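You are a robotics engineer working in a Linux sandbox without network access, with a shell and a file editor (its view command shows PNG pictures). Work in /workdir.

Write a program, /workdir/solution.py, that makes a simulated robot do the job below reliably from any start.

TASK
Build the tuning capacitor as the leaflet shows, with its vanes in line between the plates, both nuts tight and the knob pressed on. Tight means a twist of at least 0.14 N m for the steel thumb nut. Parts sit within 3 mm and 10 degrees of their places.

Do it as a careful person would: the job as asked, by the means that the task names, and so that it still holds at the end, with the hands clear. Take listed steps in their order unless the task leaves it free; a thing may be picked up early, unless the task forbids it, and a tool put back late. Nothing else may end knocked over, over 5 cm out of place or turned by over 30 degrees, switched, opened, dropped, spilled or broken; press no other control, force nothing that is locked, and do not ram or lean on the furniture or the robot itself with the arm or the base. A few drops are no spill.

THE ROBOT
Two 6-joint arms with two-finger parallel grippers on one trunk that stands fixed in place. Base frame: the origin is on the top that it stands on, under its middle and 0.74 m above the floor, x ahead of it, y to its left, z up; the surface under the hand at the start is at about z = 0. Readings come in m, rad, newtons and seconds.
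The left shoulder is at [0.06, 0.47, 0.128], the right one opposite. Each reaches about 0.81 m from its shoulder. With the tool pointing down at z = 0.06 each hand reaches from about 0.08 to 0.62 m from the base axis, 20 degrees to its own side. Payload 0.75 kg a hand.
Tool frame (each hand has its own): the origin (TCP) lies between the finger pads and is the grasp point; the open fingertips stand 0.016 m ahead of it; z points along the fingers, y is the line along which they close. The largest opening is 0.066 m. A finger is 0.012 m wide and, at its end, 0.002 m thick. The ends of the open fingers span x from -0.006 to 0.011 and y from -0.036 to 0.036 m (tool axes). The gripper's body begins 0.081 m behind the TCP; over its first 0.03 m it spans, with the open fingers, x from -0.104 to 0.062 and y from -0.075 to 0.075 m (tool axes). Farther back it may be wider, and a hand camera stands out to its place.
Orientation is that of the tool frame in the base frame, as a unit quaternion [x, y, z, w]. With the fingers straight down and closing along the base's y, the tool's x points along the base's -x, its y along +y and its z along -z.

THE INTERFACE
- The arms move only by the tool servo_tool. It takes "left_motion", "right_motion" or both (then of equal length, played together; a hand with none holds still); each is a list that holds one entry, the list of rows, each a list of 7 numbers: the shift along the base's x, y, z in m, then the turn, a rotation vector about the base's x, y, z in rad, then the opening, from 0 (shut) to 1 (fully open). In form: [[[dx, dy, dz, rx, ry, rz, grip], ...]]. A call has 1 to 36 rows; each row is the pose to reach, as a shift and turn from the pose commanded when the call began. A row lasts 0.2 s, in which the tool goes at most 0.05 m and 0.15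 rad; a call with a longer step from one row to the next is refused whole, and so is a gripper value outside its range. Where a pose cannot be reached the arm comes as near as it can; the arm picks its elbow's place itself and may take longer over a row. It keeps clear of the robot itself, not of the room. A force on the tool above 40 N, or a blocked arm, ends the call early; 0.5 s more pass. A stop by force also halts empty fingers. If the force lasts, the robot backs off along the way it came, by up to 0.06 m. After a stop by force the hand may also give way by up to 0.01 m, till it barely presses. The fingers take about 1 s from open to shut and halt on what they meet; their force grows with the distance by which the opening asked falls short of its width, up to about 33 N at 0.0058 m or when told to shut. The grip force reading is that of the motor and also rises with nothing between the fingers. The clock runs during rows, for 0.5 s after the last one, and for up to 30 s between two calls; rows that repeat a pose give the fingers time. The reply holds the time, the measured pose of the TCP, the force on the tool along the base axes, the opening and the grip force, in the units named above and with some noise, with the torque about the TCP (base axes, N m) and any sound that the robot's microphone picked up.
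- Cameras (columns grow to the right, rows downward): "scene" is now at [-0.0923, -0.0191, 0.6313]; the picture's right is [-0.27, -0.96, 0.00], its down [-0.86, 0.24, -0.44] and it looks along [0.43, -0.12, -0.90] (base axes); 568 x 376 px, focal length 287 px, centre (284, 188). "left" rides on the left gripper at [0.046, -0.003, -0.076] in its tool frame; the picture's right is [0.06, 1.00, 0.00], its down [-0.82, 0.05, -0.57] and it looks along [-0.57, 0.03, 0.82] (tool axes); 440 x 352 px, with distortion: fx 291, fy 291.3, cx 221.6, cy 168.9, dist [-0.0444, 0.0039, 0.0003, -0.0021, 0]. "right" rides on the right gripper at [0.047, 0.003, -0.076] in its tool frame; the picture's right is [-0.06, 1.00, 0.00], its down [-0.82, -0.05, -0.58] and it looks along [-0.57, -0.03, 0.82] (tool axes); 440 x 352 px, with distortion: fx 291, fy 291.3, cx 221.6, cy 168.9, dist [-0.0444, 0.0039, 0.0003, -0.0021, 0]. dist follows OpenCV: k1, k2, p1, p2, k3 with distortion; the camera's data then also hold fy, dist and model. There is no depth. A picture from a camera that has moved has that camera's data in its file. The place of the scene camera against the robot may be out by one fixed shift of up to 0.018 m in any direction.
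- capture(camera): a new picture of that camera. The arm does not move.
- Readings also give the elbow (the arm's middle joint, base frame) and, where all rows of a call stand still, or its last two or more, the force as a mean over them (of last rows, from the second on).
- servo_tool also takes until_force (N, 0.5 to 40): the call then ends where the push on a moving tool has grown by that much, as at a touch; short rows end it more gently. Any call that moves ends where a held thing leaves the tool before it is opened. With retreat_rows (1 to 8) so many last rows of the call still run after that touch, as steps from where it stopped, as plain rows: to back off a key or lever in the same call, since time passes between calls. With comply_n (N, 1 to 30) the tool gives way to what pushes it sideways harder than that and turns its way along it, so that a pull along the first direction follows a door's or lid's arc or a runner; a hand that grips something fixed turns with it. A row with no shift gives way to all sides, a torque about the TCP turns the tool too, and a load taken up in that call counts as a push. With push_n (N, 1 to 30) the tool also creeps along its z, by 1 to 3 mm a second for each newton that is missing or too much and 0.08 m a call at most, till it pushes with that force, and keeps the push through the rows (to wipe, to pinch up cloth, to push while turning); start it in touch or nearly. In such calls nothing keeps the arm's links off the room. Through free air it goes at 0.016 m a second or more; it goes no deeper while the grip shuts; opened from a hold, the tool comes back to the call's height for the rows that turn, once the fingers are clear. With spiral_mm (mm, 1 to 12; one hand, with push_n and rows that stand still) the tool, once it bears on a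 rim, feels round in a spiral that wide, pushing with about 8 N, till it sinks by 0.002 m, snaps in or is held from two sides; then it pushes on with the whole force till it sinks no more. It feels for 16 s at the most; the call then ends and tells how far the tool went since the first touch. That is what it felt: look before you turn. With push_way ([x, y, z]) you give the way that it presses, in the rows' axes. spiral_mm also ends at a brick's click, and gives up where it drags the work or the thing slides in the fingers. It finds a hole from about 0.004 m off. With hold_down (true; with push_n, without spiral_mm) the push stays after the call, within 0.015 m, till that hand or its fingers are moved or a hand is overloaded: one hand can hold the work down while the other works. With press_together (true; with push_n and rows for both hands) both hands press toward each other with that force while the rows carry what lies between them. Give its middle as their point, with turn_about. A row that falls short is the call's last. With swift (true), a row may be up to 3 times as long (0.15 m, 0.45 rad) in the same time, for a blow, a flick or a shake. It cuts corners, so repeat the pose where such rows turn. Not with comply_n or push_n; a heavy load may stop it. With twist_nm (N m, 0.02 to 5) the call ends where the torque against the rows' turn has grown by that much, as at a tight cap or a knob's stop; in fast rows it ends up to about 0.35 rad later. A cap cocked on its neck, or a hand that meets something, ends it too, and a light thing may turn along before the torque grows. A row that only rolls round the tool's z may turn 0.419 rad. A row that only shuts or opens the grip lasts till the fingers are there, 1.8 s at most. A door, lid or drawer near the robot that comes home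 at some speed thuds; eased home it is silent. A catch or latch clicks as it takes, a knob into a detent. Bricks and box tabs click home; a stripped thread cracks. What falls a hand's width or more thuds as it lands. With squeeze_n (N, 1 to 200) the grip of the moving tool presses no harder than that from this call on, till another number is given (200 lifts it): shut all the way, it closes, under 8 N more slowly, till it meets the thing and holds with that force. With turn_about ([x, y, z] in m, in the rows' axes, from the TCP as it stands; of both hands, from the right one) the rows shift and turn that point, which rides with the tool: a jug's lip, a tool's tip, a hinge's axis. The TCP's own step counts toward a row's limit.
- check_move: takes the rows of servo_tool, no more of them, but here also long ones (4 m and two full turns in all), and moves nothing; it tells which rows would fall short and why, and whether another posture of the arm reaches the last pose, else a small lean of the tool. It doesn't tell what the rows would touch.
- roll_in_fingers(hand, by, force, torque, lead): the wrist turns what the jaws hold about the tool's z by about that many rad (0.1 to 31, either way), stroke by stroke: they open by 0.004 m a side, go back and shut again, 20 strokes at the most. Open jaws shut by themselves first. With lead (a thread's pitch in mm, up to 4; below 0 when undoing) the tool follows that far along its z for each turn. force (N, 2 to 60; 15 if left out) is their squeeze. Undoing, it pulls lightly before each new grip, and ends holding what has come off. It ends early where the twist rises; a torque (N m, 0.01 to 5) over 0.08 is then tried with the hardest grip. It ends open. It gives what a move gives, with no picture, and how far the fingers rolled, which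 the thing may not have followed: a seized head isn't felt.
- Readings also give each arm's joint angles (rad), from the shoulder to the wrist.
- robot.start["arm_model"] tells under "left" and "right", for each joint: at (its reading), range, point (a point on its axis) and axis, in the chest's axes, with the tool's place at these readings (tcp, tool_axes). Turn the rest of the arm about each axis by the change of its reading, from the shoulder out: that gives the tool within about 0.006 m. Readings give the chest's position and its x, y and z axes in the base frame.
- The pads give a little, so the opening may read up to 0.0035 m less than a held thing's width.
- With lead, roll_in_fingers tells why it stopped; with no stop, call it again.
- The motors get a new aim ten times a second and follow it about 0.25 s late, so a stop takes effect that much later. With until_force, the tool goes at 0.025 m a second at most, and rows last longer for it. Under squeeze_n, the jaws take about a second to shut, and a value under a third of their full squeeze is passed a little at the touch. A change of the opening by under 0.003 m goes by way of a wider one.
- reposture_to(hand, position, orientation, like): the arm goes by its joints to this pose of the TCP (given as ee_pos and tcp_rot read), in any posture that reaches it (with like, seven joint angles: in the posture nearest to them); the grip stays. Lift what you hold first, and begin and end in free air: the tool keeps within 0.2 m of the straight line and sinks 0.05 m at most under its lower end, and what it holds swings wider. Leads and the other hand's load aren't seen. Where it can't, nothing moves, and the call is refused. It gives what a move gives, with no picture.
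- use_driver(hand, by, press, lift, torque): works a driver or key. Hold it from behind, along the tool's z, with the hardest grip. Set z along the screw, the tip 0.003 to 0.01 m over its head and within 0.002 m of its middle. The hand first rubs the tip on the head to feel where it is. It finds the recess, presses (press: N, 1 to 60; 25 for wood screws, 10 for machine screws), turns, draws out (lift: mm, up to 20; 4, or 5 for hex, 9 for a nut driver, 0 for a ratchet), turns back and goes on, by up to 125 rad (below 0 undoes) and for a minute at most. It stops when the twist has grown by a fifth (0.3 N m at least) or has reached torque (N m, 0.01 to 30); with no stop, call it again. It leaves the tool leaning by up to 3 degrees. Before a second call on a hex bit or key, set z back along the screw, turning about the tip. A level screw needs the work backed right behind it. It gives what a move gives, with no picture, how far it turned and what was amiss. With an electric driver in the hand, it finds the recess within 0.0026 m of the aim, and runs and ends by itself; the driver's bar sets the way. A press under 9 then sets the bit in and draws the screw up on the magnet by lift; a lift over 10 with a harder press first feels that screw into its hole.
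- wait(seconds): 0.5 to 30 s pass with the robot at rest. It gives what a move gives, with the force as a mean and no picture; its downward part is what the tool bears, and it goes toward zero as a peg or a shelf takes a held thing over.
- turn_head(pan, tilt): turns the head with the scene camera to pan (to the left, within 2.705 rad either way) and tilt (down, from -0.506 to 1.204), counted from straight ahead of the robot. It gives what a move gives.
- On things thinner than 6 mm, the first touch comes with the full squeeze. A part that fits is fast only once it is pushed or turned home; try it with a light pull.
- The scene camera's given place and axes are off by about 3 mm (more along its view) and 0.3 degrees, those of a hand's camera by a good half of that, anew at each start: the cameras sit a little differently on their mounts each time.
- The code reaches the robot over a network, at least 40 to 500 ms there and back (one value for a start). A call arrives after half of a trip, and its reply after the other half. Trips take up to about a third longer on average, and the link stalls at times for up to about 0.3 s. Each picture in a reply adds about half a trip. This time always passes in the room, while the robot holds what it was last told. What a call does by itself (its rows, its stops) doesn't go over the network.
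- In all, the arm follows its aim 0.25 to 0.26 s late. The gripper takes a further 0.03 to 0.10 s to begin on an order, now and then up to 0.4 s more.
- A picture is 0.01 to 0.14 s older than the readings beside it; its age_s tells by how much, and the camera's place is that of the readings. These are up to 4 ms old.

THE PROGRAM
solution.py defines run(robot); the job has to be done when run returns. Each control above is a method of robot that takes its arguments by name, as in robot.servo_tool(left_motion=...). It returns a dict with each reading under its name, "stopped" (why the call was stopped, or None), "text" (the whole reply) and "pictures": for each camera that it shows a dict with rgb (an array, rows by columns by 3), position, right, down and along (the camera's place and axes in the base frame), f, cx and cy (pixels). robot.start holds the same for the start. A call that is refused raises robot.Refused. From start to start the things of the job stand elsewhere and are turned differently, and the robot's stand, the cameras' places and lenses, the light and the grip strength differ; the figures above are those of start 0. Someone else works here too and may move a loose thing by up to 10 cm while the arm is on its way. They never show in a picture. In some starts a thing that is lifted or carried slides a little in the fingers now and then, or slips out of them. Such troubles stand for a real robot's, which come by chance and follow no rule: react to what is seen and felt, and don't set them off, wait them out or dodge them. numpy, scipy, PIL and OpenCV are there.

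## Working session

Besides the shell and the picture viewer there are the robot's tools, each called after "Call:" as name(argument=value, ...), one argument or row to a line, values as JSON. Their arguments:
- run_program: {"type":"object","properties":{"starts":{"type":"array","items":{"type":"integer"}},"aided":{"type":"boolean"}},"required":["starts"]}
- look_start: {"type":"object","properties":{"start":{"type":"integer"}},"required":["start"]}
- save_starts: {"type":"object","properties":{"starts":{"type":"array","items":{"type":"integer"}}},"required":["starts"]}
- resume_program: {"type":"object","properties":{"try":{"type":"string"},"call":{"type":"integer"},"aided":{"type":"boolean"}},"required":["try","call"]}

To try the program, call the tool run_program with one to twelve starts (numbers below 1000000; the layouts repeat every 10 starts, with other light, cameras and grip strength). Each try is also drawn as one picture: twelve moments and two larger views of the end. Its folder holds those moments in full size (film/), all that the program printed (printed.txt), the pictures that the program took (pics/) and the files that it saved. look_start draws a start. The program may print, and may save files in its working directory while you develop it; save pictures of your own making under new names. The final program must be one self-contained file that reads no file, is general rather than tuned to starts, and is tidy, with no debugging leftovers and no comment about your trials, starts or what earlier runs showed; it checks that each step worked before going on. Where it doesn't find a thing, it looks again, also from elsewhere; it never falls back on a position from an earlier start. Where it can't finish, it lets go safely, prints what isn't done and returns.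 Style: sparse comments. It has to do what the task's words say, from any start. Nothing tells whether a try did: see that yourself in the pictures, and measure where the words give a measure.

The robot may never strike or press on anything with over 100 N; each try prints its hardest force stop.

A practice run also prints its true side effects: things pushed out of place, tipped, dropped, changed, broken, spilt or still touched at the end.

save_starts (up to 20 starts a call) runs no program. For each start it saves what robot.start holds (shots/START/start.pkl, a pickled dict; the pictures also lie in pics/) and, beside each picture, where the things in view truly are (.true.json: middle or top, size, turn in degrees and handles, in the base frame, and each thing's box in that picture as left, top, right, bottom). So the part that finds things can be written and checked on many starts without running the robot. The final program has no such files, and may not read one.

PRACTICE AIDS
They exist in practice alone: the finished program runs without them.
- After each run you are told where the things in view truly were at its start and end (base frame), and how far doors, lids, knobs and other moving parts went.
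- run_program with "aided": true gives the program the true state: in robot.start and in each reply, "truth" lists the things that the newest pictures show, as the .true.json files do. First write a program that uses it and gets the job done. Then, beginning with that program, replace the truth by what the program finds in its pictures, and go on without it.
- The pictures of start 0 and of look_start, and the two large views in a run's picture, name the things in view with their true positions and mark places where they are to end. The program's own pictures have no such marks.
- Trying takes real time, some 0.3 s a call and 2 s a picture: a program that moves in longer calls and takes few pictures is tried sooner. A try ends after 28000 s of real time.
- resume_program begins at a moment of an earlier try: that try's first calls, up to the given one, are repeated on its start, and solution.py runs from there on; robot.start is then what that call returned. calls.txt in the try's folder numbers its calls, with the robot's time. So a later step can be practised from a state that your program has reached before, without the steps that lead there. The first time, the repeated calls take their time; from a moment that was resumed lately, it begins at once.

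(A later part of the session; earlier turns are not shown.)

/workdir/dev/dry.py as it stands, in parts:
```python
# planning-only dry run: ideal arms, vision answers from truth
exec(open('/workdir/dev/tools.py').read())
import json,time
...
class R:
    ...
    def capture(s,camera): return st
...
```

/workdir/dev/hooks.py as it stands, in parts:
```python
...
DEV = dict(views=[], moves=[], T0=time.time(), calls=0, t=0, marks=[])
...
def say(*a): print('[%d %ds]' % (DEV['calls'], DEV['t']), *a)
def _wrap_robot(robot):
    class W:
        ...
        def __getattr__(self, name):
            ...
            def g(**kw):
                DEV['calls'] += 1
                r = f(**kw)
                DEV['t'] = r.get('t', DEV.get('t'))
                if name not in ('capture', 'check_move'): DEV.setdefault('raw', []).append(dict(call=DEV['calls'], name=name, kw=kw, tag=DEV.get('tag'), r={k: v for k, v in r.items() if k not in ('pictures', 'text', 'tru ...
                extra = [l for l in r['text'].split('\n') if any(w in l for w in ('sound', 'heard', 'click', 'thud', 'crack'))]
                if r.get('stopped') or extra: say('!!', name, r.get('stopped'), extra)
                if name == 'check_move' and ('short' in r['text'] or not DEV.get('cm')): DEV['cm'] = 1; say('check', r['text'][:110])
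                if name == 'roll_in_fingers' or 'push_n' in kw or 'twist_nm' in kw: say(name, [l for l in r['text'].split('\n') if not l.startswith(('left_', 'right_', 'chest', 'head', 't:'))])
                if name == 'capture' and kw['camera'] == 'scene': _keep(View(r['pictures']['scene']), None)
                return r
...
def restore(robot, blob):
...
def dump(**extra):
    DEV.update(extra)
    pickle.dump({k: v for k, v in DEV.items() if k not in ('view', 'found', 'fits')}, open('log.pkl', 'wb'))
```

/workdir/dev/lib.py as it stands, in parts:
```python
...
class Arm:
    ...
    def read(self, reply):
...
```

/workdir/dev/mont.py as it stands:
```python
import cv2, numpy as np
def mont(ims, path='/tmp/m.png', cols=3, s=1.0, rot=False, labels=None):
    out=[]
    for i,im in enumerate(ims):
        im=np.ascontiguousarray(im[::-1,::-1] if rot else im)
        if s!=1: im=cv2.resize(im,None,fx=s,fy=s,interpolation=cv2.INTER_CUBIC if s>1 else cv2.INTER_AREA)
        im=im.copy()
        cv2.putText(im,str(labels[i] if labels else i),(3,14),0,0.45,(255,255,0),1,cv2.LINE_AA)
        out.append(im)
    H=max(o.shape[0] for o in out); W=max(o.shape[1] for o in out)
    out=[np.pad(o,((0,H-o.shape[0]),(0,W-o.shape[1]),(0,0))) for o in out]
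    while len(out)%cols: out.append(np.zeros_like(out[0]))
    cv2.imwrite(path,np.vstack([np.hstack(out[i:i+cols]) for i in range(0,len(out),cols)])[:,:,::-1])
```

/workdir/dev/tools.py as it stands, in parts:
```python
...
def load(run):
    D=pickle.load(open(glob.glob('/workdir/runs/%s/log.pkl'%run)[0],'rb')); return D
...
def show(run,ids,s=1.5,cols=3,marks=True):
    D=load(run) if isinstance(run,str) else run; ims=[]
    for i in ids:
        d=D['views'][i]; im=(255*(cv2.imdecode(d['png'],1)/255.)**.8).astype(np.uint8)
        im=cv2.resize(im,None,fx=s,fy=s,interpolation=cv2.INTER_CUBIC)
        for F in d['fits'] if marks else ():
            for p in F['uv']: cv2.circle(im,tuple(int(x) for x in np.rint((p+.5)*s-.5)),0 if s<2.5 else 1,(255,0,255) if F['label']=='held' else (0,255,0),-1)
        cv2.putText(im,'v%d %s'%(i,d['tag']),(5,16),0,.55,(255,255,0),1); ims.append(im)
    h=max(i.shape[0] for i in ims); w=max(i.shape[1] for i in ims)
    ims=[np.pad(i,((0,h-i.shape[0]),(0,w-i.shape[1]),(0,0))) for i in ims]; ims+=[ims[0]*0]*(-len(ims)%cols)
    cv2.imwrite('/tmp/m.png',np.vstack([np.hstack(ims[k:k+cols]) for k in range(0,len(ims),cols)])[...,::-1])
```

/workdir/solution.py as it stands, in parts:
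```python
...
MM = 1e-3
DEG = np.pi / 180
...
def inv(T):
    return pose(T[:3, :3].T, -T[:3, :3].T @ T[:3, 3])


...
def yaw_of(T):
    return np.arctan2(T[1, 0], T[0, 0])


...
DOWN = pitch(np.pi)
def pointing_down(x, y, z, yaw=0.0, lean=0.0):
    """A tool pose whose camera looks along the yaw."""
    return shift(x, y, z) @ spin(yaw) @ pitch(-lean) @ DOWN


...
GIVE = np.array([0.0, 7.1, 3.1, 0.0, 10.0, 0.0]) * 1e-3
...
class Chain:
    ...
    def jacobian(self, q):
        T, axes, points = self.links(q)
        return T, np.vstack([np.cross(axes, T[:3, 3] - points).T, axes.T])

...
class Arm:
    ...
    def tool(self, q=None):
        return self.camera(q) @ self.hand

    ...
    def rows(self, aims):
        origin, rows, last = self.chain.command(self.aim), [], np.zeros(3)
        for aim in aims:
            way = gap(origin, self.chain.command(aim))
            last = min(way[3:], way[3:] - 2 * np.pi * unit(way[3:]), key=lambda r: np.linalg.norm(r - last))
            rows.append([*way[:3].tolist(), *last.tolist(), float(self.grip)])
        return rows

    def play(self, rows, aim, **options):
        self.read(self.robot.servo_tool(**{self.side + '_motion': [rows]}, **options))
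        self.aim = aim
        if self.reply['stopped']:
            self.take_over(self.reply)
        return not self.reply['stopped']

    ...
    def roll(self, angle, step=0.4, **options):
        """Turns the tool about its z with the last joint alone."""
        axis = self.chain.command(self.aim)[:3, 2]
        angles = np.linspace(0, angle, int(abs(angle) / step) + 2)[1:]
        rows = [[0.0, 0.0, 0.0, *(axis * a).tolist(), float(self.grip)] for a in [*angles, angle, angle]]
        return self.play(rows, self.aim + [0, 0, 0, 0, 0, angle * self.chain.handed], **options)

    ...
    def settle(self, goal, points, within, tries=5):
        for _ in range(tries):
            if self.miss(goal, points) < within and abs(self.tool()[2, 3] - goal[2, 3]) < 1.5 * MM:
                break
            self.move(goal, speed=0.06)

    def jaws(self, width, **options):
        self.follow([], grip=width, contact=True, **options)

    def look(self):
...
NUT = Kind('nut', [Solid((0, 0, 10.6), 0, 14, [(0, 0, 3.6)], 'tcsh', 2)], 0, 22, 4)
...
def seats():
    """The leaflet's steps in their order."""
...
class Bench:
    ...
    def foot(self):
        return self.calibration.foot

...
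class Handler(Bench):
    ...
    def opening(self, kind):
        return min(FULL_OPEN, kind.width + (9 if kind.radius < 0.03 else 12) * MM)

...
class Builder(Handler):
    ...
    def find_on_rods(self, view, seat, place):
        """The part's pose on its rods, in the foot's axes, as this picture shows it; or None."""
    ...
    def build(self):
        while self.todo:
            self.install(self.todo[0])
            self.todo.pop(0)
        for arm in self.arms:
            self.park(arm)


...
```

```bash
cd /workdir && for s in 3 7; do echo START $s; awk '/STEP 17 nut/,/STEP 18 /' runs/011_start$s/printed.txt | grep 'roll \|INSPECT\|cal v\|!!' | grep -v 'roll -5' | tail -34 | cut -c1-130 | awk 'NR<=12 || NR%3==0'; done
```

```text
START 3
[1152 1708s]    roll 5.59 -> q6 2.796 aim 2.801 M [-0.21  0.18  0.03] F [ 6.4 22.5  2. ] w 19.8 [207.03  -6.91 132.26]
[1155 1713s]   cal v296 True 0.84 n58 cost 9.9 top moved [-0.35 -0.21  0.08]
[1155 1713s]   INSPECT v296 0.89 n47 [-0.14 -0.25  2.43  1.34 -0.   -0.  ]
[1160 1726s]    roll 5.59 -> q6 2.794 aim 2.800 M [-0.38  0.01  0.02] F [3.  9.  9.2] w 19.8 [207.23  -7.62 129.69]
[1163 1731s]   cal v297 True 0.99 n57 cost 2.7 top moved [-0.06 -0.09 -0.08]
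[1163 1731s]   INSPECT v297 0.60 n47 [-0.   -0.06  0.65 16.87 10.88  0.  ]
[1166 1741s]    roll 5.59 -> q6 2.793 aim 2.799 M [-0.22  0.03  0.05] F [ 7.5 25.9  2.8] w 19.7 [206.57  -6.33 130.25]
[1169 1746s]   cal v298 True 0.93 n59 cost 4.3 top moved [-0.19 -0.15  0.03]
[1169 1746s]   INSPECT v298 0.77 n47 [-0.15 -0.19  0.66  9.21  1.29 -0.  ]
[1174 1758s] !! servo_tool stopped in row 14 (right hand): the torque grew by the amount asked; the commanded pose is now the meas
[1174 1758s]    roll 5.59 -> q6 2.246 aim 2.246 M [ 0.28  0.   -0.14] F [ 0.1 -0.9 -3.2] w 17.8 [201.17  -0.71 128.05]
[1176 1761s]    roll -2.00 -> q6 0.243 aim 0.246 M [-0.36  0.07 -0.08] F [ 3.6 11.4  4. ] w 30.7 [203.26  -4.34 125.01]
[1180 1766s]    roll 0.02 -> q6 0.281 aim 0.306 M [-0.41 -0.07  0.11] F [3.4 4.7 1.7] w 19.4 [207.9   -6.21 124.93]
[1183 1770s]    roll 0.02 -> q6 0.342 aim 0.366 M [-0.43 -0.07  0.12] F [5.  5.3 0.9] w 19.4 [207.96  -6.22 125.09]
[1186 1774s]    roll 0.02 -> q6 0.403 aim 0.426 M [ 0.04 -0.12  0.17] F [ 0.9 -5.8  0.2] w 19.4 [208.    -6.25 125.08]
[1189 1778s]    roll 0.02 -> q6 0.461 aim 0.486 M [ 0.22 -0.23  0.18] F [ 1.1 -7.1  0.9] w 19.4 [208.32  -6.36 125.08]
[1192 1782s]    roll 0.02 -> q6 0.524 aim 0.546 M [ 0.29 -0.21  0.19] F [ 3.2 -6.7 -0.3] w 19.4 [208.43  -6.55 124.83]
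[1195 1786s]    roll 0.02 -> q6 0.583 aim 0.606 M [ 0.32 -0.27  0.18] F [ 1.6 -7.6 -0.2] w 19.4 [208.51  -6.43 124.82]
[1202 1795s]   cal v299 False 0.42 n97 cost 1.3 top moved [-0.08  0.11  0.04]
START 7
[1106 1405s]    roll 5.60 -> q6 2.794 aim 2.801 M [-0.14 -0.05  0.04] F [0.6 3.9 4.7] w 20.1 [206.55  -6.24 129.67]
[1109 1410s]   cal v248 True 0.91 n60 cost 0.5 top moved [-0.04  0.05  0.02]
[1109 1410s]   INSPECT v248 0.66 n47 [  0.05   0.37   0.06  -8.06 -19.7   -0.  ]
[1112 1418s] !! servo_tool stopped in row 13 (right hand): the torque grew by the amount asked; the commanded pose is now the meas
[1112 1418s]    roll 5.59 -> q6 1.937 aim 1.937 M [ 0.23 -0.1   0.04] F [0.  2.5 2.6] w 10.3 [196.7   -0.13 131.43]
[1114 1421s]    roll -2.00 -> q6 -0.063 aim -0.063 M [-0.45  0.17 -0.1 ] F [ -4.6 -19.1  -3.4] w 31.3 [196.72  -6.21 133.82]
[1116 1423s]    roll 0.02 -> q6 -0.058 aim -0.043 M [ 0.22 -0.32  0.08] F [ -2.8 -19.2   0.8] w 16.4 [202.51  -7.83 133.96]
[1117 1424s]    roll 0.02 -> q6 -0.038 aim -0.023 M [ 0.23 -0.29  0.06] F [ -2.6 -19.5  -0.5] w 16.4 [202.31  -7.83 133.94]
[1118 1426s]    roll 0.02 -> q6 -0.019 aim -0.003 M [ 0.21 -0.32  0.06] F [ -1.8 -19.5   0.4] w 16.3 [202.05  -7.8  133.79]
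[1119 1427s]    roll 0.02 -> q6 0.009 aim 0.017 M [ 0.24 -0.27  0.04] F [ -1.9 -19.9  -0.1] w 16.0 [201.97  -7.73 133.87]
[1120 1428s]    roll 0.02 -> q6 0.024 aim 0.037 M [ 0.2  -0.22  0.06] F [ -2.1 -19.1  -0.4] w 16.0 [201.78  -7.64 133.9 ]
[1121 1429s]    roll 0.02 -> q6 0.047 aim 0.057 M [-0.62  0.31 -0.03] F [ 4.7  1.9 11.6] w 15.9 [201.73  -7.62 133.81]
[1124 1433s]    roll 0.02 -> q6 0.110 aim 0.117 M [-0.13  0.19 -0.03] F [ 0.7 -7.6  6.1] w 16.0 [200.97  -7.18 133.83]
[1127 1437s]    roll 0.02 -> q6 0.169 aim 0.177 M [-0.19  0.16 -0.02] F [ 0.9 -6.9  4.2] w 15.5 [200.61  -7.07 133.97]
[1130 1441s]    roll 0.02 -> q6 0.223 aim 0.237 M [-0.17  0.17  0.  ] F [-0.1 -8.   4.3] w 15.3 [199.92  -6.78 134.01]
[1133 1444s]    roll 0.02 -> q6 0.286 aim 0.297 M [-0.2   0.13  0.  ] F [-0.9 -9.5  3.2] w 15.3 [199.7   -6.73 134.15]
[1140 1452s]   cal v249 False 0.12 n88 cost 0.2 top moved [-0.06 -0.02 -0.01]
[1143 1457s]   INSPECT v250 0.47 n63 None
[1149 1465s]   cal v252 False 0.20 n140 cost 0.0 top moved [ 0.01 -0.01  0.  ]
```

```bash
cd /workdir
cat > dev/mkres.py <<'E'
"""python3 dev/mkres.py RUN_startN CALL appendix.py -> builds solution.py for resume_program"""
import sys, pickle, base64, zlib, subprocess
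run, call, app = sys.argv[1], int(sys.argv[2]), sys.argv[3]
blob = pickle.load(open('/workdir/runs/%s/log.pkl' % run, 'rb'))['states'][call]
open('/tmp/blob.py', 'w').write('import base64, zlib\nBLOB = zlib.decompress(base64.b64decode(%r))\n' % base64.b64encode(zlib.compress(blob)).decode())
subprocess.run(['python3', '/workdir/dev/build.py', '/workdir/dev/hooks.py', '/tmp/blob.py', app], check=True)
E
cat dev/build.py; python3 - <<'E'
import pickle, numpy as np
np.set_printoptions(precision=2, suppress=True, linewidth=200)
for s in range(10):
    L=pickle.load(open('/workdir/runs/011_start%d/log.pkl'%s,'rb'))
    st=pickle.loads(list(L['states'].values())[-1])
    print(s, st['arms'][1]['errors'][9:]*1e3, st['arms'][0]['errors'][9:]*1e3, 'board', st['board'][:2,3]*1e3, round(np.degrees(np.arctan2(st['board'][1,0],st['board'][0,0])),1), 'foot', st['foot'][:2,3]*1e3, round(np.degrees(np.arctan2(st['foot'][1,0],st['foot'][0,0])),1))
E
python3 -c "
import json;d=json.load(open('/workdir/shots/8/pics/000_scene.true.json'));print((d if isinstance(d,list) else d.get('things',d))[-4])"; awk '/STEP 18 nut/,/STEP 19/' runs/011_start0/printed.txt | grep 'roll \|INSPECT\|!!' | grep -v 'roll -5\|roll 0.02' | tail -9 | cut -c1-140
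```

```text
import sys,glob
src=''.join(open(f).read() for f in sorted(glob.glob('/workdir/src/*.py')))
open('/workdir/dev/lib.py','w').write(src)
open('/workdir/solution.py','w').write(src+''.join('\n\n'+open(f).read() for f in sys.argv[1:]))
0 [ 0.59  0.34 -0.99 -1.48  0.66 -0.15] [ 0.09 -0.06  0.4   1.07  1.43  0.09] board [221.71 -69.36] -0.5 foot [195.83 -66.71] -0.6
1 [ 0.43  0.02  0.2  -0.92  0.07 -0.14] [ 1.05  0.35  0.26  2.53 -1.13 -0.4 ] board [221.7  -64.23] -0.0 foot [196.34 -63.1 ] -0.3
2 [ 0.31  0.19 -0.4  -2.01  2.19 -0.36] [-0.75  0.66  3.5  -1.79  0.19  0.43] board [221.8  -69.74] -0.3 foot [194.88 -67.36] -0.6
3 [ 0.66  0.04  0.28 -0.46 -0.83 -0.1 ] [-0.29  0.34  0.01 -0.77  2.56 -0.08] board [220.69 -66.05] -0.6 foot [195.24 -64.58] -0.8
4 [-0.19  0.07  1.09  0.43  0.7  -0.33] [ 0.15 -0.6   0.12  2.52  1.52  0.2 ] board [211.3  -63.61] -0.1 foot [185.26 -63.11] -0.2
5 [ 0.64 -0.21  0.79 -0.42 -0.11 -0.48] [ 0.42  0.59  0.12 -0.54  1.32 -0.46] board [220.53 -61.74] 0.1 foot [195.88 -59.99] 0.1
6 [ 0.23  0.37 -0.63  0.1  -0.44 -0.03] [ 0.39 -0.5   0.2   2.57  2.92 -0.1 ] board [222.64 -64.34] -0.2 foot [193.72 -64.09] -0.4
7 [ 0.34 -0.05  0.69 -0.94 -0.34 -0.13] [-0.34  0.46  1.21 -1.59  2.14 -0.32] board [221.56 -63.68] -0.3 foot [195.34 -63.1 ] -0.5
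8 [-0.03  0.19 -0.43 -1.55  0.66  0.11] [ 0.2  -0.31 -0.48 -0.74  1.33  0.08] board [216.7  -63.34] 0.1 foot [191.22 -61.86] 0.2
9 [ 0.83  0.05  0.16 -2.68 -1.16 -0.06] [-0.74  0.13 -0.62  1.12  1.42  0.25] board [210.93 -63.35] -0.2 foot [186.96 -63.86] 0.0
{'name': 'tuning knob', 'centre': [0.095, -0.119, 0.021], 'size': [0.036, 0.036, 0.023], 'yaw': -90.0, 'tilt': 0, 'foot_top_z': [0.009, 0.032], 'box': [287, 181, 299, 195]}
[1016 1429s]   INSPECT v241 0.62 n63 [ 0.1   0.23  1.87 18.49 -3.5   0.  ]
[1020 1439s]    roll 5.59 -> q6 2.784 aim 2.797 M [-0.28  0.08  0.09] F [ 4.7 12.4  0.4] w 20.0 [ 206.36 -122.53  129.84]
[1023 1444s]   INSPECT v242 0.64 n47 [ 0.22 -0.04  0.48 17.41 14.92  0.  ]
[1028 1455s]    roll 5.58 -> q6 2.782 aim 2.800 M [-0.35  0.22  0.08] F [1.4 3.6 6.8] w 20.1 [ 206.29 -120.87  127.39]
[1031 1461s]   INSPECT v243 0.60 n47 [ 0.3  -0.21 -0.53 23.79  8.59 -0.  ]
[1036 1470s] !! servo_tool stopped in row 5 (right hand): the torque grew by the amount asked; the commanded pose is now the measured one []
[1036 1470s]    roll 5.58 -> q6 -1.087 aim -1.087 M [ 0.08  0.04 -0.04] F [ 0.5 -3.5  1.1] w 11.3 [ 215.   -134.25  127.77]
[1037 1471s] !! servo_tool stopped in row 1 (right hand): the held thing left the tool; the commanded pose is now the measured one []
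[1062 1504s]   INSPECT v244 0.78 n49 [-0.   -0.19 -0.39 13.41 -7.34  0.  ]
```

```bash
cd /workdir && awk '/STEP 17 nut/,/STEP 18/' runs/011_start0/printed.txt | grep 'roll \|INSPECT\|!!\|held' | grep -v 'roll -5' | awk '!/roll 0.02/ || ++n%5==0' | tail -22 | cut -c1-150
```

```text
[852 1143s]   held v216 0.97 w20.7 at [-0.34 -0.08 20.06] by [ 0.08 -0.08 -0.03 -0.41 -1.24 -0.01] in foot [-95.74  10.63  -0.78]
[863 1155s]   held v217 0.63 w20.7 at [-0.64  0.05 15.59] by [  -0.3     0.13   -4.47    3.84 -340.76   -0.64] in foot [  1.83  28.35 150.66]
[865 1159s]   held v218 0.63 w20.7 at [-0.68  0.08 15.58] by [-0.04  0.03 -0.01 -0.53 -0.45 -0.2 ] in foot [ 12.52  55.67 126.99]
[872 1168s]   held v219 0.63 w20.7 at [-0.69  0.11 15.6 ] by [-0.01  0.02  0.01 -0.42 -0.76 -0.16] in foot [ 12.07  56.3  111.54]
[874 1169s]   held v220 0.65 w20.7 at [-0.71  0.1  15.62] by [-0.02 -0.    0.03 -0.11 -1.2  -0.05] in foot [ 11.91  56.53 110.81]
[876 1174s]    roll 1.67 -> q6 2.796 aim 2.803 M [-0.32  0.1   0.15] F [2.3 3.8 5.2] w 21.8 [209.9  -11.44 128.42]
[879 1179s]   INSPECT v221 0.83 n57 [ 0.08  0.11  5.18 11.33  8.68  0.  ]
[883 1190s]    roll 5.47 -> q6 2.800 aim 2.803 M [-0.29  0.12  0.06] F [ 6.6 17.9 -0.4] w 20.1 [207.61  -8.33 131.28]
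[886 1196s]   INSPECT v222 0.54 n47 [-0.17 -0.15  4.29  1.59 -8.04  0.  ]
[891 1208s]    roll 5.59 -> q6 2.789 aim 2.796 M [-0.43  0.01  0.06] F [ 3.9 14.1  8.7] w 20.0 [207.96  -9.51 125.79]
[894 1213s]   INSPECT v223 0.44 n63 None
[899 1225s] !! servo_tool stopped in row 16 (right hand): the torque grew by the amount asked; the commanded pose is now the measured one []
[899 1225s]    roll 5.59 -> q6 2.787 aim 2.787 M [-0.21 -0.06 -0.03] F [-0.3  2.5  3.2] w 19.6 [207.83 -10.46 124.94]
[901 1229s]    roll -2.00 -> q6 0.785 aim 0.787 M [ 0.34 -0.06 -0.06] F [ -5.9 -18.4  -5.7] w 30.7 [205.21 -11.69 128.74]
[907 1237s]    roll 0.02 -> q6 0.873 aim 0.887 M [-0.2   0.18  0.02] F [0.5 3.  5.8] w 20.5 [205.7  -11.11 128.73]
[912 1244s]    roll 0.02 -> q6 0.974 aim 0.987 M [ 0.32 -0.16  0.06] F [-3.1 -8.6  0.3] w 20.5 [205.69 -10.95 128.75]
[917 1250s]    roll 0.02 -> q6 1.079 aim 1.087 M [-0.16  0.24  0.06] F [0.8 3.1 5.7] w 20.5 [205.57 -10.8  128.76]
[922 1257s]    roll 0.02 -> q6 1.180 aim 1.187 M [0.04 0.22 0.06] F [0.7 0.9 3.1] w 20.5 [205.93 -10.54 128.91]
[927 1263s]   INSPECT v224 0.69 n63 [-0.19 -0.23  2.59 14.56  3.9  -0.  ]
```

```bash
cd /workdir && python3 - <<'E'
exec(open('/workdir/dev/tools.py').read())
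ims=[]
for run,ids in (('011_start0',[222,223,224,243]),('011_start2',[227,231,233,234])):
    L=load(run)
    for i in ids:
        d=L['views'][i]; im=(255*(cv2.imdecode(d['png'],1)/255.)**.8).astype(np.uint8)
        F=[f for f in d['fits'] if f['label']=='held'][-1]; c=F['uv'].mean(0).astype(int); s=2.5
        im=cv2.resize(im,None,fx=s,fy=s,interpolation=cv2.INTER_CUBIC)
        for p in F['uv']: cv2.circle(im,tuple(int(x) for x in np.rint((p+.5)*s-.5)),1,(255,0,255),-1)
        im=np.pad(im,((160,160),(160,160),(0,0))); x,y=(c*s).astype(int); im=im[y:y+320,x:x+320].copy()
        cv2.putText(im,'%d %.2f'%(i,F['score']),(5,16),0,.55,(255,255,0),1); ims.append(im)
cv2.imwrite('/tmp/m.png',np.vstack([np.hstack(ims[:4]),np.hstack(ims[4:])])[...,::-1])
E
```

```text
(no output)
```

View /tmp/m.png

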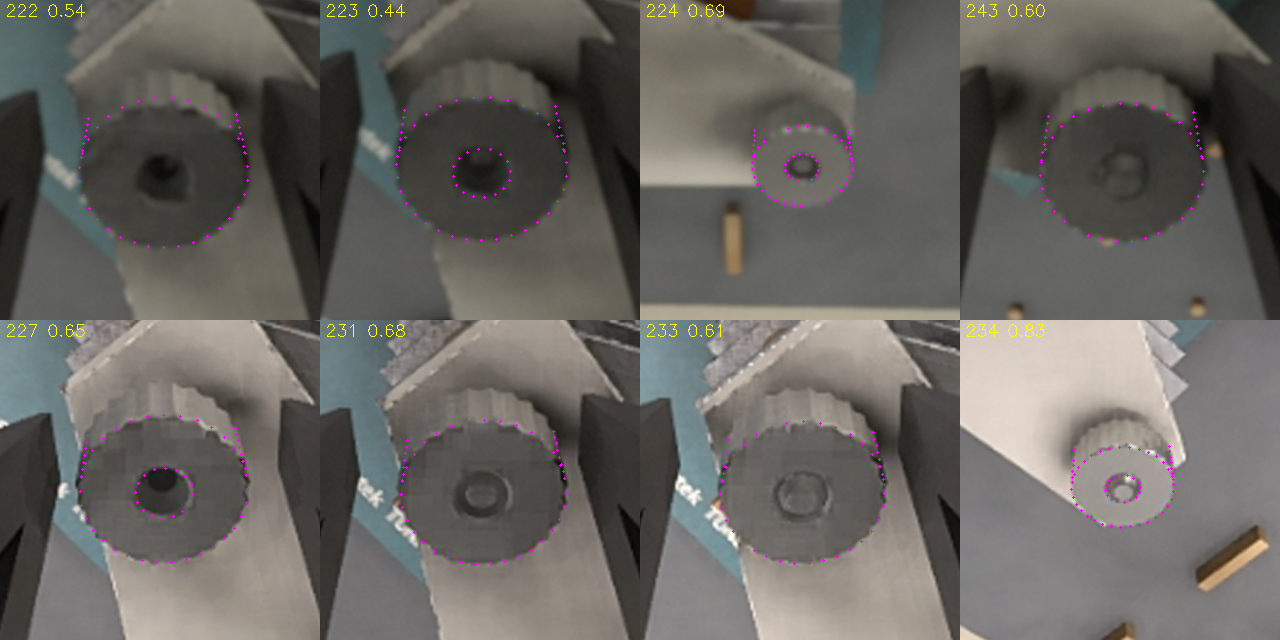

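```bash
cd /workdir && cat src/20_vision.py
```

```text
# ---------------------------------------------------------------- pictures and edge models

GREY = np.float32([0.33, 0.34, 0.33])


def contrast(D):
    grey = D @ GREY
    return np.sqrt(grey ** 2 + 3 * ((D - grey[..., None]) ** 2).sum(-1))


class View:
    """A picture with its lens, its camera's pose and a mask of what the robot does not hide."""

    def __init__(self, picture):
        self.rgb = np.ascontiguousarray(picture['rgb'])
        self.img = cv2.GaussianBlur(self.rgb.astype(np.float32), (0, 0), 0.6)
        self.h, self.w = self.rgb.shape[:2]
        self.f = np.array([picture['f'], picture.get('fy', picture['f'])])
        self.c = np.array([picture['cx'], picture['cy']]) - 0.5
        self.dist = np.array(picture.get('dist', np.zeros(5)), float)
        axes = np.c_[picture['right'], picture['down'], picture['along']]
        self.T = pose(Rotation.from_matrix(axes).as_matrix(), picture['position'])
        self.free = np.ones((self.h, self.w), np.uint8)
        self.balance = np.ones(3, np.float32)
        self.maps = None

    def px(self, P):
        z = np.maximum(P[..., 2], 1e-3)
        x, y = np.clip(P[..., 0] / z, -2, 2), np.clip(P[..., 1] / z, -2, 2)
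        k1, k2, p1, p2, k3 = self.dist
        r = x * x + y * y
        bent = [x * k + 2 * p1 * x * y + p2 * (r + 2 * x * x), y * k + p1 * (r + 2 * y * y) + 2 * p2 * x * y]
        return np.stack(bent, -1) * self.f + self.c

    def rays(self, uv):
        K = np.array([[self.f[0], 0, self.c[0]], [0, self.f[1], self.c[1]], [0, 0, 1]])
        n = cv2.undistortPoints(np.array(uv, float).reshape(-1, 1, 2), K, self.dist)[:, 0]
        return np.c_[n, np.ones(len(n))]

    def project(self, points):
        return self.px(act(inv(self.T), points))

    def on_level(self, uv, z):
        d = self.rays(uv) @ self.T[:3, :3].T
        return self.T[:3, 3] + d * ((z - self.T[2, 3]) / np.minimum(d[:, 2:], -1e-3))

    def sample(self, uv):
        uv = uv.astype(np.float32)
        return cv2.remap(self.img, uv[..., 0], uv[..., 1], cv2.INTER_CUBIC, borderMode=cv2.BORDER_REPLICATE)

    def sees(self, uv):
        u, v = np.rint(uv[..., 0]).astype(int), np.rint(uv[..., 1]).astype(int)
        inside = (u > 1) & (u < self.w - 2) & (v > 1) & (v < self.h - 2)
        return inside & (self.free[v.clip(0, self.h - 1), u.clip(0, self.w - 1)] > 0)

    def hide(self, points, margin):
        """Masks the hull of these points (camera axes)."""
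        hull = cv2.convexHull(np.rint(self.px(points)).astype(np.int32))
        cv2.fillConvexPoly(self.free, hull, 0)
        cv2.polylines(self.free, [hull], True, 0, 2 * margin + 1)
        self.maps = None

    def hide_solids(self, solids, margin):
        for solid, T in solids:
            corners = act(inv(self.T) @ T, solid.corners())
            if corners[:, 2].min() > 0.01:
                self.hide(corners, margin)

    def edge_maps(self):
        if self.maps is None:
            gx, gy = (cv2.Sobel(self.img, cv2.CV_32F, *k, scale=0.125) for k in ((1, 0), (0, 1)))
            slope = [contrast(gx * np.float32(np.cos(a)) + gy * np.float32(np.sin(a)))
                     for a in np.arange(8) * np.pi / 8]
            self.maps = []
            for k in range(8):
                m = (slope[k] - slope[k - 4]).clip(0)
                m = np.where(self.free > 0, m / (m + 5), 0.2).astype(np.float32)
                self.maps.append(np.pad(cv2.GaussianBlur(m, (0, 0), 1.0), 80, constant_values=0.2))
        return self.maps


def ring(x, y, r, n):
    a = (np.arange(n) + 0.5) * 2 * np.pi / n
    return np.c_[x + r * np.cos(a), y + r * np.sin(a)]


def box(a, b, x=0.0, y=0.0):
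    return [(x - a, y - b), (x + a, y - b), (x + a, y + b), (x - a, y + b)]


class Solid:
    """An upright convex prism (outline, anticlockwise) or cylinder (x, y, r), sizes in mm.

    use names the edges to look for: far top rim, crease of the top, base, sides, holes.
    """

    def __init__(self, shape, z0, z1, holes=(), use='tcbsh', step=2.5):
        self.shape = np.array(shape, float) * MM
        self.z0, self.z1, self.use, self.step = z0 * MM, z1 * MM, use, step * MM
        self.round = self.shape.ndim == 1
        self.poly = ring(*self.shape, 16) if self.round else self.shape
        self.out = unit((np.roll(self.poly, -1, 0) - self.poly)[:, ::-1] * [1, -1])
        self.rim = self.trace(self.shape)
        self.holes = [self.trace(np.array(h, float) * MM) for h in holes]
        self.normals = np.vstack([np.c_[self.out, np.zeros(len(self.out))], [0, 0, 1], [0, 0, -1]])
        self.offsets = np.r_[(self.out * self.poly).sum(1), self.z1, -self.z0]
        rim = self.rim[0][::2] if self.round else np.vstack([self.rim[0], self.poly])
        levels = np.linspace(self.z1, self.z0, int((self.z1 - self.z0) / 0.008) + 1)
        self.cloud = np.vstack([np.c_[rim, np.full(len(rim), z)] for z in levels])

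    def trace(self, shape):
        if shape.ndim == 1:
            p = ring(*shape, int(max(16, 2 * np.pi * shape[2] / self.step)))
            return p, unit(p - shape[:2])
        points, normals = [], []
        for a, b in zip(shape, np.roll(shape, -1, 0)):
            n = int(max(1, np.linalg.norm(b - a) / self.step + 0.37))
            points.append(a + (b - a) * ((np.arange(n) + 0.5) / n)[:, None])
            normals.append(np.tile(unit((b - a)[::-1] * [1, -1]), (n, 1)))
        return np.vstack(points), np.vstack(normals)

    def edges(self, eye):
        """Rows of point, tangent and whether that edge shows from the eye."""
        def level(p, n, z, on):
            return np.c_[p, np.full(len(p), z), -n[:, 1], n[:, 0], np.zeros(len(p)), on & np.ones(len(p), bool)]
        p, n = self.rim
        near = ((eye[:2] - p) * n).sum(1) > 0
        top, base = eye[2] > self.z1, eye[2] < self.z0
        rows = [level(p, n, self.z1, np.where(near, ('c' if top else 't') in self.use, top and 't' in self.use)),
                level(p, n, self.z0, (near | base) & ('b' in self.use))]
        rows += [level(p, n, self.z1, top and 'h' in self.use) for p, n in self.holes]
        if self.round:
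            d = eye[:2] - self.shape[:2]
            a = np.arctan2(d[1], d[0]) + np.array([-1, 1]) * np.arccos(min(1, self.shape[2] / np.linalg.norm(d)))
            sides, on = self.shape[:2] + self.shape[2] * np.c_[np.cos(a), np.sin(a)], np.ones(2, bool)
        else:
            facing = ((eye[:2] - self.poly) * self.out).sum(1) > 0
            sides, on = self.poly, facing != np.roll(facing, 1)
        k = int((self.z1 - self.z0) / self.step + 0.37)
        for z in self.z0 + (self.z1 - self.z0) * (np.arange(k) + 0.5) / max(k, 1):
            rows.append(np.c_[sides, np.tile([z, 0, 0, 1], (len(sides), 1)), on & ('s' in self.use)])
        return np.vstack(rows)

    def hides(self, P, eye, grow):
        a, b = P @ self.normals.T - self.offsets - grow, (eye - P) @ self.normals.T
        t = -a / np.where(np.abs(b) < 1e-12, 1e-12, b)
        return np.where(b < 0, t, 0).max(1).clip(0.005) < np.where(b >= 0, t, 1).min(1)

    def corners(self):
        return np.vstack([np.c_[self.poly, np.full(len(self.poly), z)] for z in (self.z0, self.z1)])


class Model:
    """Solids, each with its pose in the model's frame; blockers only hide edges."""

    def __init__(self, solids, blockers=()):
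        self.solids = [s if isinstance(s, tuple) else (s, np.eye(4)) for s in solids]
        self.blockers = list(blockers)

    def at(self, T):
        return [(s, T @ own) for s, own in self.solids]

    def behind(self, blockers):
        return Model(self.solids, self.blockers + blockers)

    def edges(self, eye):
        rows, owner = [], []
        for i, (s, T) in enumerate(self.solids):
            e = s.edges(act(inv(T), eye))
            rows.append(np.c_[act(T, e[:, :3]), e[:, 3:6] @ T[:3, :3].T, e[:, 6]])
            owner += [i] * len(e)
        E, owner = np.vstack(rows), np.array(owner)
        for i, (s, T) in enumerate(self.solids + self.blockers):
            test = np.flatnonzero((E[:, 6] > 0) & (owner != i))
            back = inv(T)
            grow = 0.25 * MM if i < len(self.solids) else 1.2 * MM
            E[test[s.hides(act(back, E[test, :3]), act(back, eye), grow)], 6] = 0
        return E

    def corners(self):
        return np.vstack([act(T, s.corners()) for s, T in self.solids])


def shown_edges(model, T):
    E = model.edges(inv(T)[:3, 3])
    return E[E[:, 6] > 0]


def across(view, T, E):
    """Pixels of edge points and the unit normals there; T takes the model into the camera's axes."""
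    P = act(T, E[:, :3])
    uv = view.px(P)
    along = unit(view.px(P + 1e-4 * E[:, 3:6] @ T[:3, :3].T) - uv)
    return uv, along[:, ::-1] * [1, -1], view.sees(uv) & (P[:, 2] > 0.02)


def find_edges(view, uv, normal, reach):
    steps = np.arange(-reach - 1.5, reach + 1.51, 0.5)
    line = uv[:, None] + steps[None, :, None] * normal[:, None]
    colours = sum(view.sample(line + k * normal[:, None, ::-1] * [1, -1]) for k in (-1, 0, 1)) / 3
    M, steps = contrast(colours[:, 2:] - colours[:, :-2]), steps[1:-1]
    peak = np.zeros_like(M, bool)
    peak[:, 1:-1] = (M[:, 1:-1] >= M[:, :-2]) & (M[:, 1:-1] > M[:, 2:])
    merit = np.where(peak, np.sqrt(M) * np.exp(-0.5 * (steps / reach) ** 2), 0)
    i, k = merit.argmax(1).clip(1, len(steps) - 2), np.arange(len(uv))
    a, b, c = M[k, i - 1], M[k, i], M[k, i + 1]
    found = uv + (steps[i] + (0.25 * (a - c) / np.minimum(a - 2 * b + c, -1e-6)).clip(-1, 1))[:, None] * normal
    return found, ((merit[k, i] > 0) & (b > 2.0) & view.sees(found)) * np.minimum(1, b / 8)


class Fit:
    """Pose of a model in the camera's axes, its covariance, and how well the edges agree."""

    def __init__(self, T, cov, score=0.0, count=0, cost=0.0):
        self.T, self.cov, self.score, self.count, self.cost = T, cov, score, count, cost


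def fit(view, model, prior, cov, start=None, reaches=(4, 3, 2, 1.5)):
    T = prior if start is None else start
    W = np.linalg.inv(cov)
    nudges = [exp6(d) for d in 1e-5 * np.eye(6)]
    for reach in reaches:
        E = shown_edges(model, T)
        uv, normal, seen = across(view, T, E)
        if seen.sum() < 6:
            return Fit(prior, cov)
        P, normal = E[seen, :3], normal[seen]
        found, weight = find_edges(view, uv[seen], normal, reach)
        J = np.stack([((view.px(act(T @ d, P)) - uv[seen]) * normal).sum(1) / 1e-5 for d in nudges], 1)
        for _ in range(3):
            miss = ((found - view.px(act(T, P))) * normal).sum(1)
            u = weight / (1 + (miss / max(0.35, reach / 4)) ** 2) / (0.3 + len(P) / 400)
            H = (J.T * u) @ J + W
            T = T @ exp6(np.linalg.solve(H, J.T @ (u * miss) - W @ log6(inv(prior) @ T)))
    moved = log6(inv(prior) @ T)
    return Fit(T, np.linalg.inv(H), (weight * (np.abs(miss) < 0.8)).mean(), len(P), moved @ W @ moved)


def slide(view, model, T, reach):
    """The shift in the picture, within reach, that suits the model's edges best, and its merit."""
    E = shown_edges(model, T)
    uv, normal, seen = across(view, T, E)
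    if seen.sum() < 6:
        return uv[:1].reshape(-1, 2).sum(0), np.zeros(2), 0.0
    bins = np.rint(np.arctan2(normal[:, 1], normal[:, 0]) * 8 / np.pi).astype(int) % 8
    maps, total = view.edge_maps(), np.zeros((2 * reach + 1,) * 2, np.float32)
    for (x, y), k in zip(np.rint(uv[seen]).astype(int) + 80, bins[seen]):
        total += maps[k][y - reach:y + reach + 1, x - reach:x + reach + 1]
    y, x = np.unravel_index(total.argmax(), total.shape)
    return np.median(uv[seen], 0), np.array([x - reach, y - reach]), total.max() / (seen.sum() + 5)


def search(view, model, prior, cov, reach, trials=(np.eye(4),), keep=2):
    """Fits a model that may lie some pixels off the prior, or turned as in one of the trials."""
    starts = []
    for trial in trials:
        T = prior @ trial
        middle, step, merit = slide(view, model, T, reach)
        if merit > 0:
            P = act(T, shown_edges(model, T)[:, :3])
            anchor = act(inv(T), P[np.argmin(np.linalg.norm(view.px(P) - middle, axis=1))])
            here = view.px(act(T, anchor))
            J = np.stack([(view.px(act(T @ exp6(d), anchor)) - here) / 1e-5 for d in 1e-5 * np.eye(6)], 1)
            starts.append((merit, T @ exp6(cov @ J.T @ np.linalg.solve(J @ cov @ J.T + 0.1 * np.eye(2), step))))
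    starts = [T for _, T in sorted(starts, key=lambda s: -s[0])[:keep]]
    fits = [fit(view, model, prior, cov, T, (5, 3, 2, 1.5, 1.5)) for T in starts + [prior]]
    return max(fits, key=lambda f: f.score * f.count / (f.count + 10) - 0.002 * f.cost)


def scan(view, kind, z, centre, size, step):
    """The best places for a part that rests at this height in a square: rows of merit, x, y and yaw."""
    half, rim = int(size / 2 / step) + 1, int(kind.radius / step) + 2
    axis = np.arange(-half - rim, half + rim + 1) * step
    grid = np.stack(np.meshgrid(axis + centre[0], axis + centre[1], [0.0], indexing='ij'), -1)[:, :, 0]
    maps, pixels, warped = view.edge_maps(), {}, {}
    best, best_yaw = np.zeros((2, 2 * half + 1, 2 * half + 1), np.float32)
    for yaw in kind.yaws(1.6 * step):
        T = inv(view.T) @ shift(*centre, z) @ spin(yaw)
        E = shown_edges(kind.standing, T)
        E = E[::len(E) // 70 + 1]
        normal = across(view, T, E)[1]
        bins = np.rint(np.arctan2(normal[:, 1], normal[:, 0]) * 8 / np.pi).astype(int) % 8
        total = np.zeros_like(best)
        for (i, j, level), k in zip(np.rint(act(spin(yaw), E[:, :3]) / step).astype(int).tolist(), bins):
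            if level not in pixels:
                pixels[level] = (view.project(grid + [0, 0, z + level * step]) + 80).astype(np.float32)
            if (level, k) not in warped:
                warped[level, k] = cv2.remap(maps[k], pixels[level], None, cv2.INTER_LINEAR, borderValue=0.2)
            total += warped[level, k][rim + i:rim + i + 2 * half + 1, rim + j:rim + j + 2 * half + 1]
        total /= len(E)
        best_yaw[total > best] = yaw
        best = np.maximum(best, total)
    i, j = np.nonzero(best >= cv2.dilate(best, np.ones((9, 9), np.uint8)))
    rows = np.c_[best[i, j], grid[i + rim, j + rim, :2], best_yaw[i, j]]
    return rows[np.argsort(-rows[:, 0])[:3]]


def tinted(view, tint):
    """Mask of the pixels whose hue and saturation lie within these bounds."""
    hue, saturation, value = cv2.split(cv2.cvtColor(view.img * view.balance / 255, cv2.COLOR_RGB2HSV))
    inside = (hue > tint[0]) & (hue < tint[1]) & (saturation > tint[2]) & (saturation < tint[3])
    return (inside & (value > 0.08) & (view.free > 0)).astype(np.uint8)


def blobs(view, tint, z, least, most):
    """Where patches of this tint lie, if they are at height z and their area in square mm suits."""
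    mask = cv2.morphologyEx(tinted(view, tint), cv2.MORPH_CLOSE, np.ones((3, 3), np.uint8))
    if least > 100:
        mask = cv2.morphologyEx(mask, cv2.MORPH_OPEN, np.ones((2, 2), np.uint8))
    count, _, stats, middles = cv2.connectedComponentsWithStats(mask)
    if count < 2:
        return np.zeros((0, 3))
    places = view.on_level(middles[1:], z)
    area = stats[1:, 4] * (act(inv(view.T), places)[:, 2] / view.f[0] / MM) ** 2
    return places[(area > least) & (area < most)]


class Fingers:
    """Three edges of each finger, in the tool's axes."""
    LINES = [((8.2, 1.96, 16), (18.92, 25.29, -37.48), 25, 0.08, 0.9),
             ((4.97, -0.35, 16), (-4.99, 0.17, 16), 8, 0.2, 0.85),
             ((-1.6, -0.16, 16), (-23.8, 6.07, -45), 30, 0.05, 0.9)]
    HULLS = [[(7.6, 0, 16.5), (8.2, 2, 16.2), (-3, 0, 16.8), (19, 25.3, -37.5), (20, 5, -41), (-26, 6.7, -51),
              (-26, 60, -51), (10, 60, -45)],
             [(22, 6, -43), (22, 60, -43), (0, 7, -66), (0, 60, -66)]]

    def __init__(self, width):
        self.half = np.array([0, width / 2, 0])

    def edges(self, eye):
        rows = []
        for side in ([1, 1, 1], [1, -1, 1]):
            for a, b, n, t0, t1 in self.LINES:
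                a, b = np.array(a) * MM, np.array(b) * MM
                P = (a + (b - a) * np.linspace(t0, t1, n)[:, None] + self.half) * side
                rows.append(np.c_[P, np.tile(unit((b - a) * side), (n, 1)), np.ones(n)])
        return np.vstack(rows)

    def hulls(self):
        return [(np.array(h) * MM + self.half) * side for side in ([1, 1, 1], [1, -1, 1]) for h in self.HULLS]
```

```bash
cd /workdir && cat > dev/exp7.py <<'E'
def bear(arm, force):
    lever = arm.chain.jacobian(arm.q)[1][2]
    aim = arm.q - GIVE * force * lever
    r = arm.play(arm.rows([arm.aim + t * (aim - arm.aim) for t in (0.33, 0.67, 1, 1, 1)]), aim)
    say('   bear', force, 'F', np.array(arm.reply['right_wrist_force']), 'M', np.array(arm.reply['right_torque']), arm.tool()[:3, 3] * 1e3)
    return r
def truth(robot):
    r = robot.capture(camera='right')
    say('   TRUTH', [(t['name'][:14], t.get('centre'), t['yaw']) for t in r.get('truth', []) if ('nut' in t['name'] and t['centre'][2] > .05) or 'end plate' in t['name']])
def run(robot):
    robot = _wrap_robot(robot)
    try:
        h, extra = restore(robot, BLOB); arm, place, seat = h.arms[extra['side']], extra['place'], h.todo[0]
        width = h.opening(NUT); z = 0.105
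        def regrip(wrist, z):
            arm.jaws(width); arm.held = None
            if wrist is not None: arm.roll(wrist - arm.wrist)
            found = h.find_on_rods(arm.look(), seat, place); truth(robot)
            say('   foot', h.foot[:2, 3] * 1e3, round(yaw_of(h.foot) / DEG, 2))
            z = z if found is None else found[2, 3]
            goal = h.foot @ pointing_down(*place[:2, 3], z + 0.022, yaw_of(inv(h.foot) @ arm.tool() @ DOWN))
            arm.settle(goal, [(0, 0, 0.012)], 0.7 * MM, 3)
            arm.jaws(0, squeeze_n=200)
            return z
        for k in range(12):
            z = regrip(-2.5, z)
            bear(arm, 10)
            ok = arm.roll(2.5 - arm.wrist, step=0.155, twist_nm=0.08)
            if not ok: break
            bear(arm, 0)
        truth(robot)
        bear(arm, 14)
        for k in range(45):
            arm.roll(0.03)
            if k % 5 == 4: truth(robot)
            if abs(arm.twist) > 0.5 or arm.wrist > 2.95: break
        for k in range(3):
            r = robot.wait(seconds=1); say('wait', r['right_torque'], r['right_joint angles'][-1])
        bear(arm, 0)
        regrip(None, z)
        bear(arm, 14)
        for k in range(24):
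            arm.roll(-0.015)
            if k % 6 == 5: truth(robot)
        bear(arm, 0); regrip(None, z)
    except Exception: traceback.print_exc(file=sys.stdout)
    finally: dump(); print('real', time.time() - DEV['T0']); print('-' * 1500)
E
sed -i "s/ or 'push_n' in kw or 'twist_nm' in kw: say/ or 'push_n' in kw: say/" dev/hooks.py
python3 dev/mkres.py 011_start2 879 dev/exp7.py && ls -la solution.py && sed -n 876,882p runs/011_start2/calls.txt | cut -c1-120
```

```text
-rw-r--r-- 1 agent agent 511776 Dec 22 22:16 solution.py
876 1096.9 s servo_tool
877 1097.1 s capture
878 1098.5 s servo_tool
879 1098.6 s capture
880 1099.6 s servo_tool
881 1101.5 s servo_tool
882 1102.9 s servo_tool
```

Call:
resume_program(
  try="011_start2",
  call=879,
  aided=true,
)

```text
start 2: the program ran to its end; ended at 1382 s after 171 calls; force stops 0; side effects: var nut0 is still touched; picture: runs/012_start2/film.png
truly, at the start (base frame, m): square shaft middle [0.329, -0.192, 0.068], turned -90.0 degrees; fixed plate middle [0.099, 0.144, 0.02], turned -90.0 degrees; fixed plate middle [0.179, 0.144, 0.02], turned -90.0 degrees; fixed plate middle [0.259, 0.144, 0.02], turned -90.0 degrees; fixed plate middle [0.339, 0.144, 0.02], turned -90.0 degrees; brass sleeve middle [0.351, -0.331, 0.016], turned 120.0 degrees; copper vane middle [0.109, -0.302, 0.017], turned -90.0 degrees; copper vane middle [0.197, -0.302, 0.017], turned -90.0 degrees; copper vane middle [0.285, -0.302, 0.017], turned -90.0 degrees; white end plate middle [0.322, -0.064, 0.022], turned -90.0 degrees; steel thumb nut middle [0.095, 0.006, 0.016], turned -90.0 degrees; steel thumb nut middle [0.09, -0.042, 0.016], turned -60.0 degrees; tuning knob middle [0.095, -0.119,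 0.021], turned -90.0 degrees; green t-shirt middle [0.329, -0.518, 0.042], its own corners (two of the hem, then the upper outer ends) [[0.293, -0.397, 0.002], [0.195, -0.551, 0.011], [0.266, -0.576, 0.011], [0.343, -0.464, 0.001]], the middle of its top edge [0.277, -0.623, 0.008], 12% lying open; orange t-shirt middle [0.278, 0.398, 0.051], its own corners (two of the hem, then the upper outer ends) [[0.279, 0.484, 0.001], [0.25, 0.446, 0.002], [0.187, 0.32, 0.001], [0.207, 0.464, 0.001]], the middle of its top edge [0.241, 0.344, 0.077], 11% lying open; folded blue t-shirt middle [0.582, 0.387, 0.029], turned -89.0 degrees
truly, at the end (base frame, m): square shaft middle [0.174, -0.065, 0.074], turned -178.0 degrees; fixed plate middle [0.208, -0.066, 0.04], turned -90.0 degrees; fixed plate middle [0.208, -0.065, 0.056], turned -90.0 degrees; fixed plate middle [0.208, -0.066, 0.072], turned -90.0 degrees; fixed plate middle [0.208, -0.066, 0.088], turned -90.0 degrees; copper vane middle [0.192, -0.065, 0.07], turned -88.0 degrees; copper vane middle [0.192, -0.064, 0.086], turned -88.0 degrees; copper vane middle [0.192, -0.065, 0.054], turned -88.0 degrees; white end plate middle [0.192, -0.064, 0.106], turned -90.0 degrees; steel thumb nut middle [0.202, -0.009, 0.116], turned 159.0 degrees; steel thumb nut middle [0.09, -0.043, 0.016], turned -60.0 degrees; tuning knob middle [0.095, -0.12, 0.021], turned -90.0 degrees; capacitor foot middle [0.191, -0.065, 0.067], turned -90.0 degrees; grey work board middle [0.219, -0.065, 0.016], turned -90.0 degrees; orange t-shirt middle [0.278, 0.398, 0.051], its own corners (two of the hem, then the upper outer ends) [[0.279, 0.484, 0.001], [0.25, 0.446, 0.002], [0.187, 0.32, 0.001], [0.207, 0.464, 0.001]], the middle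 of its top edge [0.241, 0.344, 0.077], 11% lying open; capacitor leaflet middle [0.541, -0.108, 0.133], turned -97.0 degrees
l -0.01 -> q6 2.175 aim 2.178 M [-0.21  0.12  0.04] F [ 1.4  4.9 16.6] w 19.8 [205.9  -11.64 128.47]
[161 1372s]    roll -0.01 -> q6 2.162 aim 2.163 M [-0.27  0.12 -0.01] F [ 1.2  5.5 16.2] w 19.7 [205.89 -11.65 128.4 ]
[162 1373s]    roll -0.01 -> q6 2.147 aim 2.148 M [-0.25  0.11  0.  ] F [ 1.8  5.4 16.7] w 19.6 [205.88 -11.66 128.17]
[163 1373s]    TRUTH [('white end plat', [0.192, -0.064, 0.106], -90.0), ('steel thumb nu', [0.202, -0.009, 0.116], 159.0)]
[164 1375s]    bear 0 F [ 3.2 12.   1.8] M [-0.21 -0.18  0.02] [205.64 -11.6  128.23]
[165 1376s]    jaws 31.5 force 0.0
[166 1376s]   cal v9 True 0.74 n81 cost 2.9 top moved [-0.01 -0.21  0.07]
[166 1376s]   INSPECT v9 0.65 n47 [-0.1  -0.26 -0.05 11.22 14.44 -0.  ]
[167 1376s]    TRUTH [('white end plat', [0.192, -0.064, 0.106], -90.0), ('steel thumb nu', [0.202, -0.009, 0.116], 159.0)]
[167 1376s]    foot [194.86 -67.43] -0.57
[170 1381s]    settle n=3 miss 0.26 dz -0.5
[171 1382s]    jaws 19.4 force 33.0
real 3202.816333293915
---------------------------------------------------------------------------------------------------------------------------------------------------------------------------------------------------------------------------------------------------------------------------------------------------------------------------------------------------------------------------------------------------------------------------------------------------------------------------------------------------------------------------------------------------------------------------------------------------------------------------------------------------------------------------------------------------------------------------------------------------------------------------------------------------------------------------------------------------------------------------------------------------------------------------------------------------------------------------------------------------------------------------------------------------------------------------------------------------------------------------------------------------------------------------------------------------------------------------------------------------------------------------------------------------------------------------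---------------------------------------------------------------------------------------------------------------------------------------------------------------------------------------------------------------------------------
```

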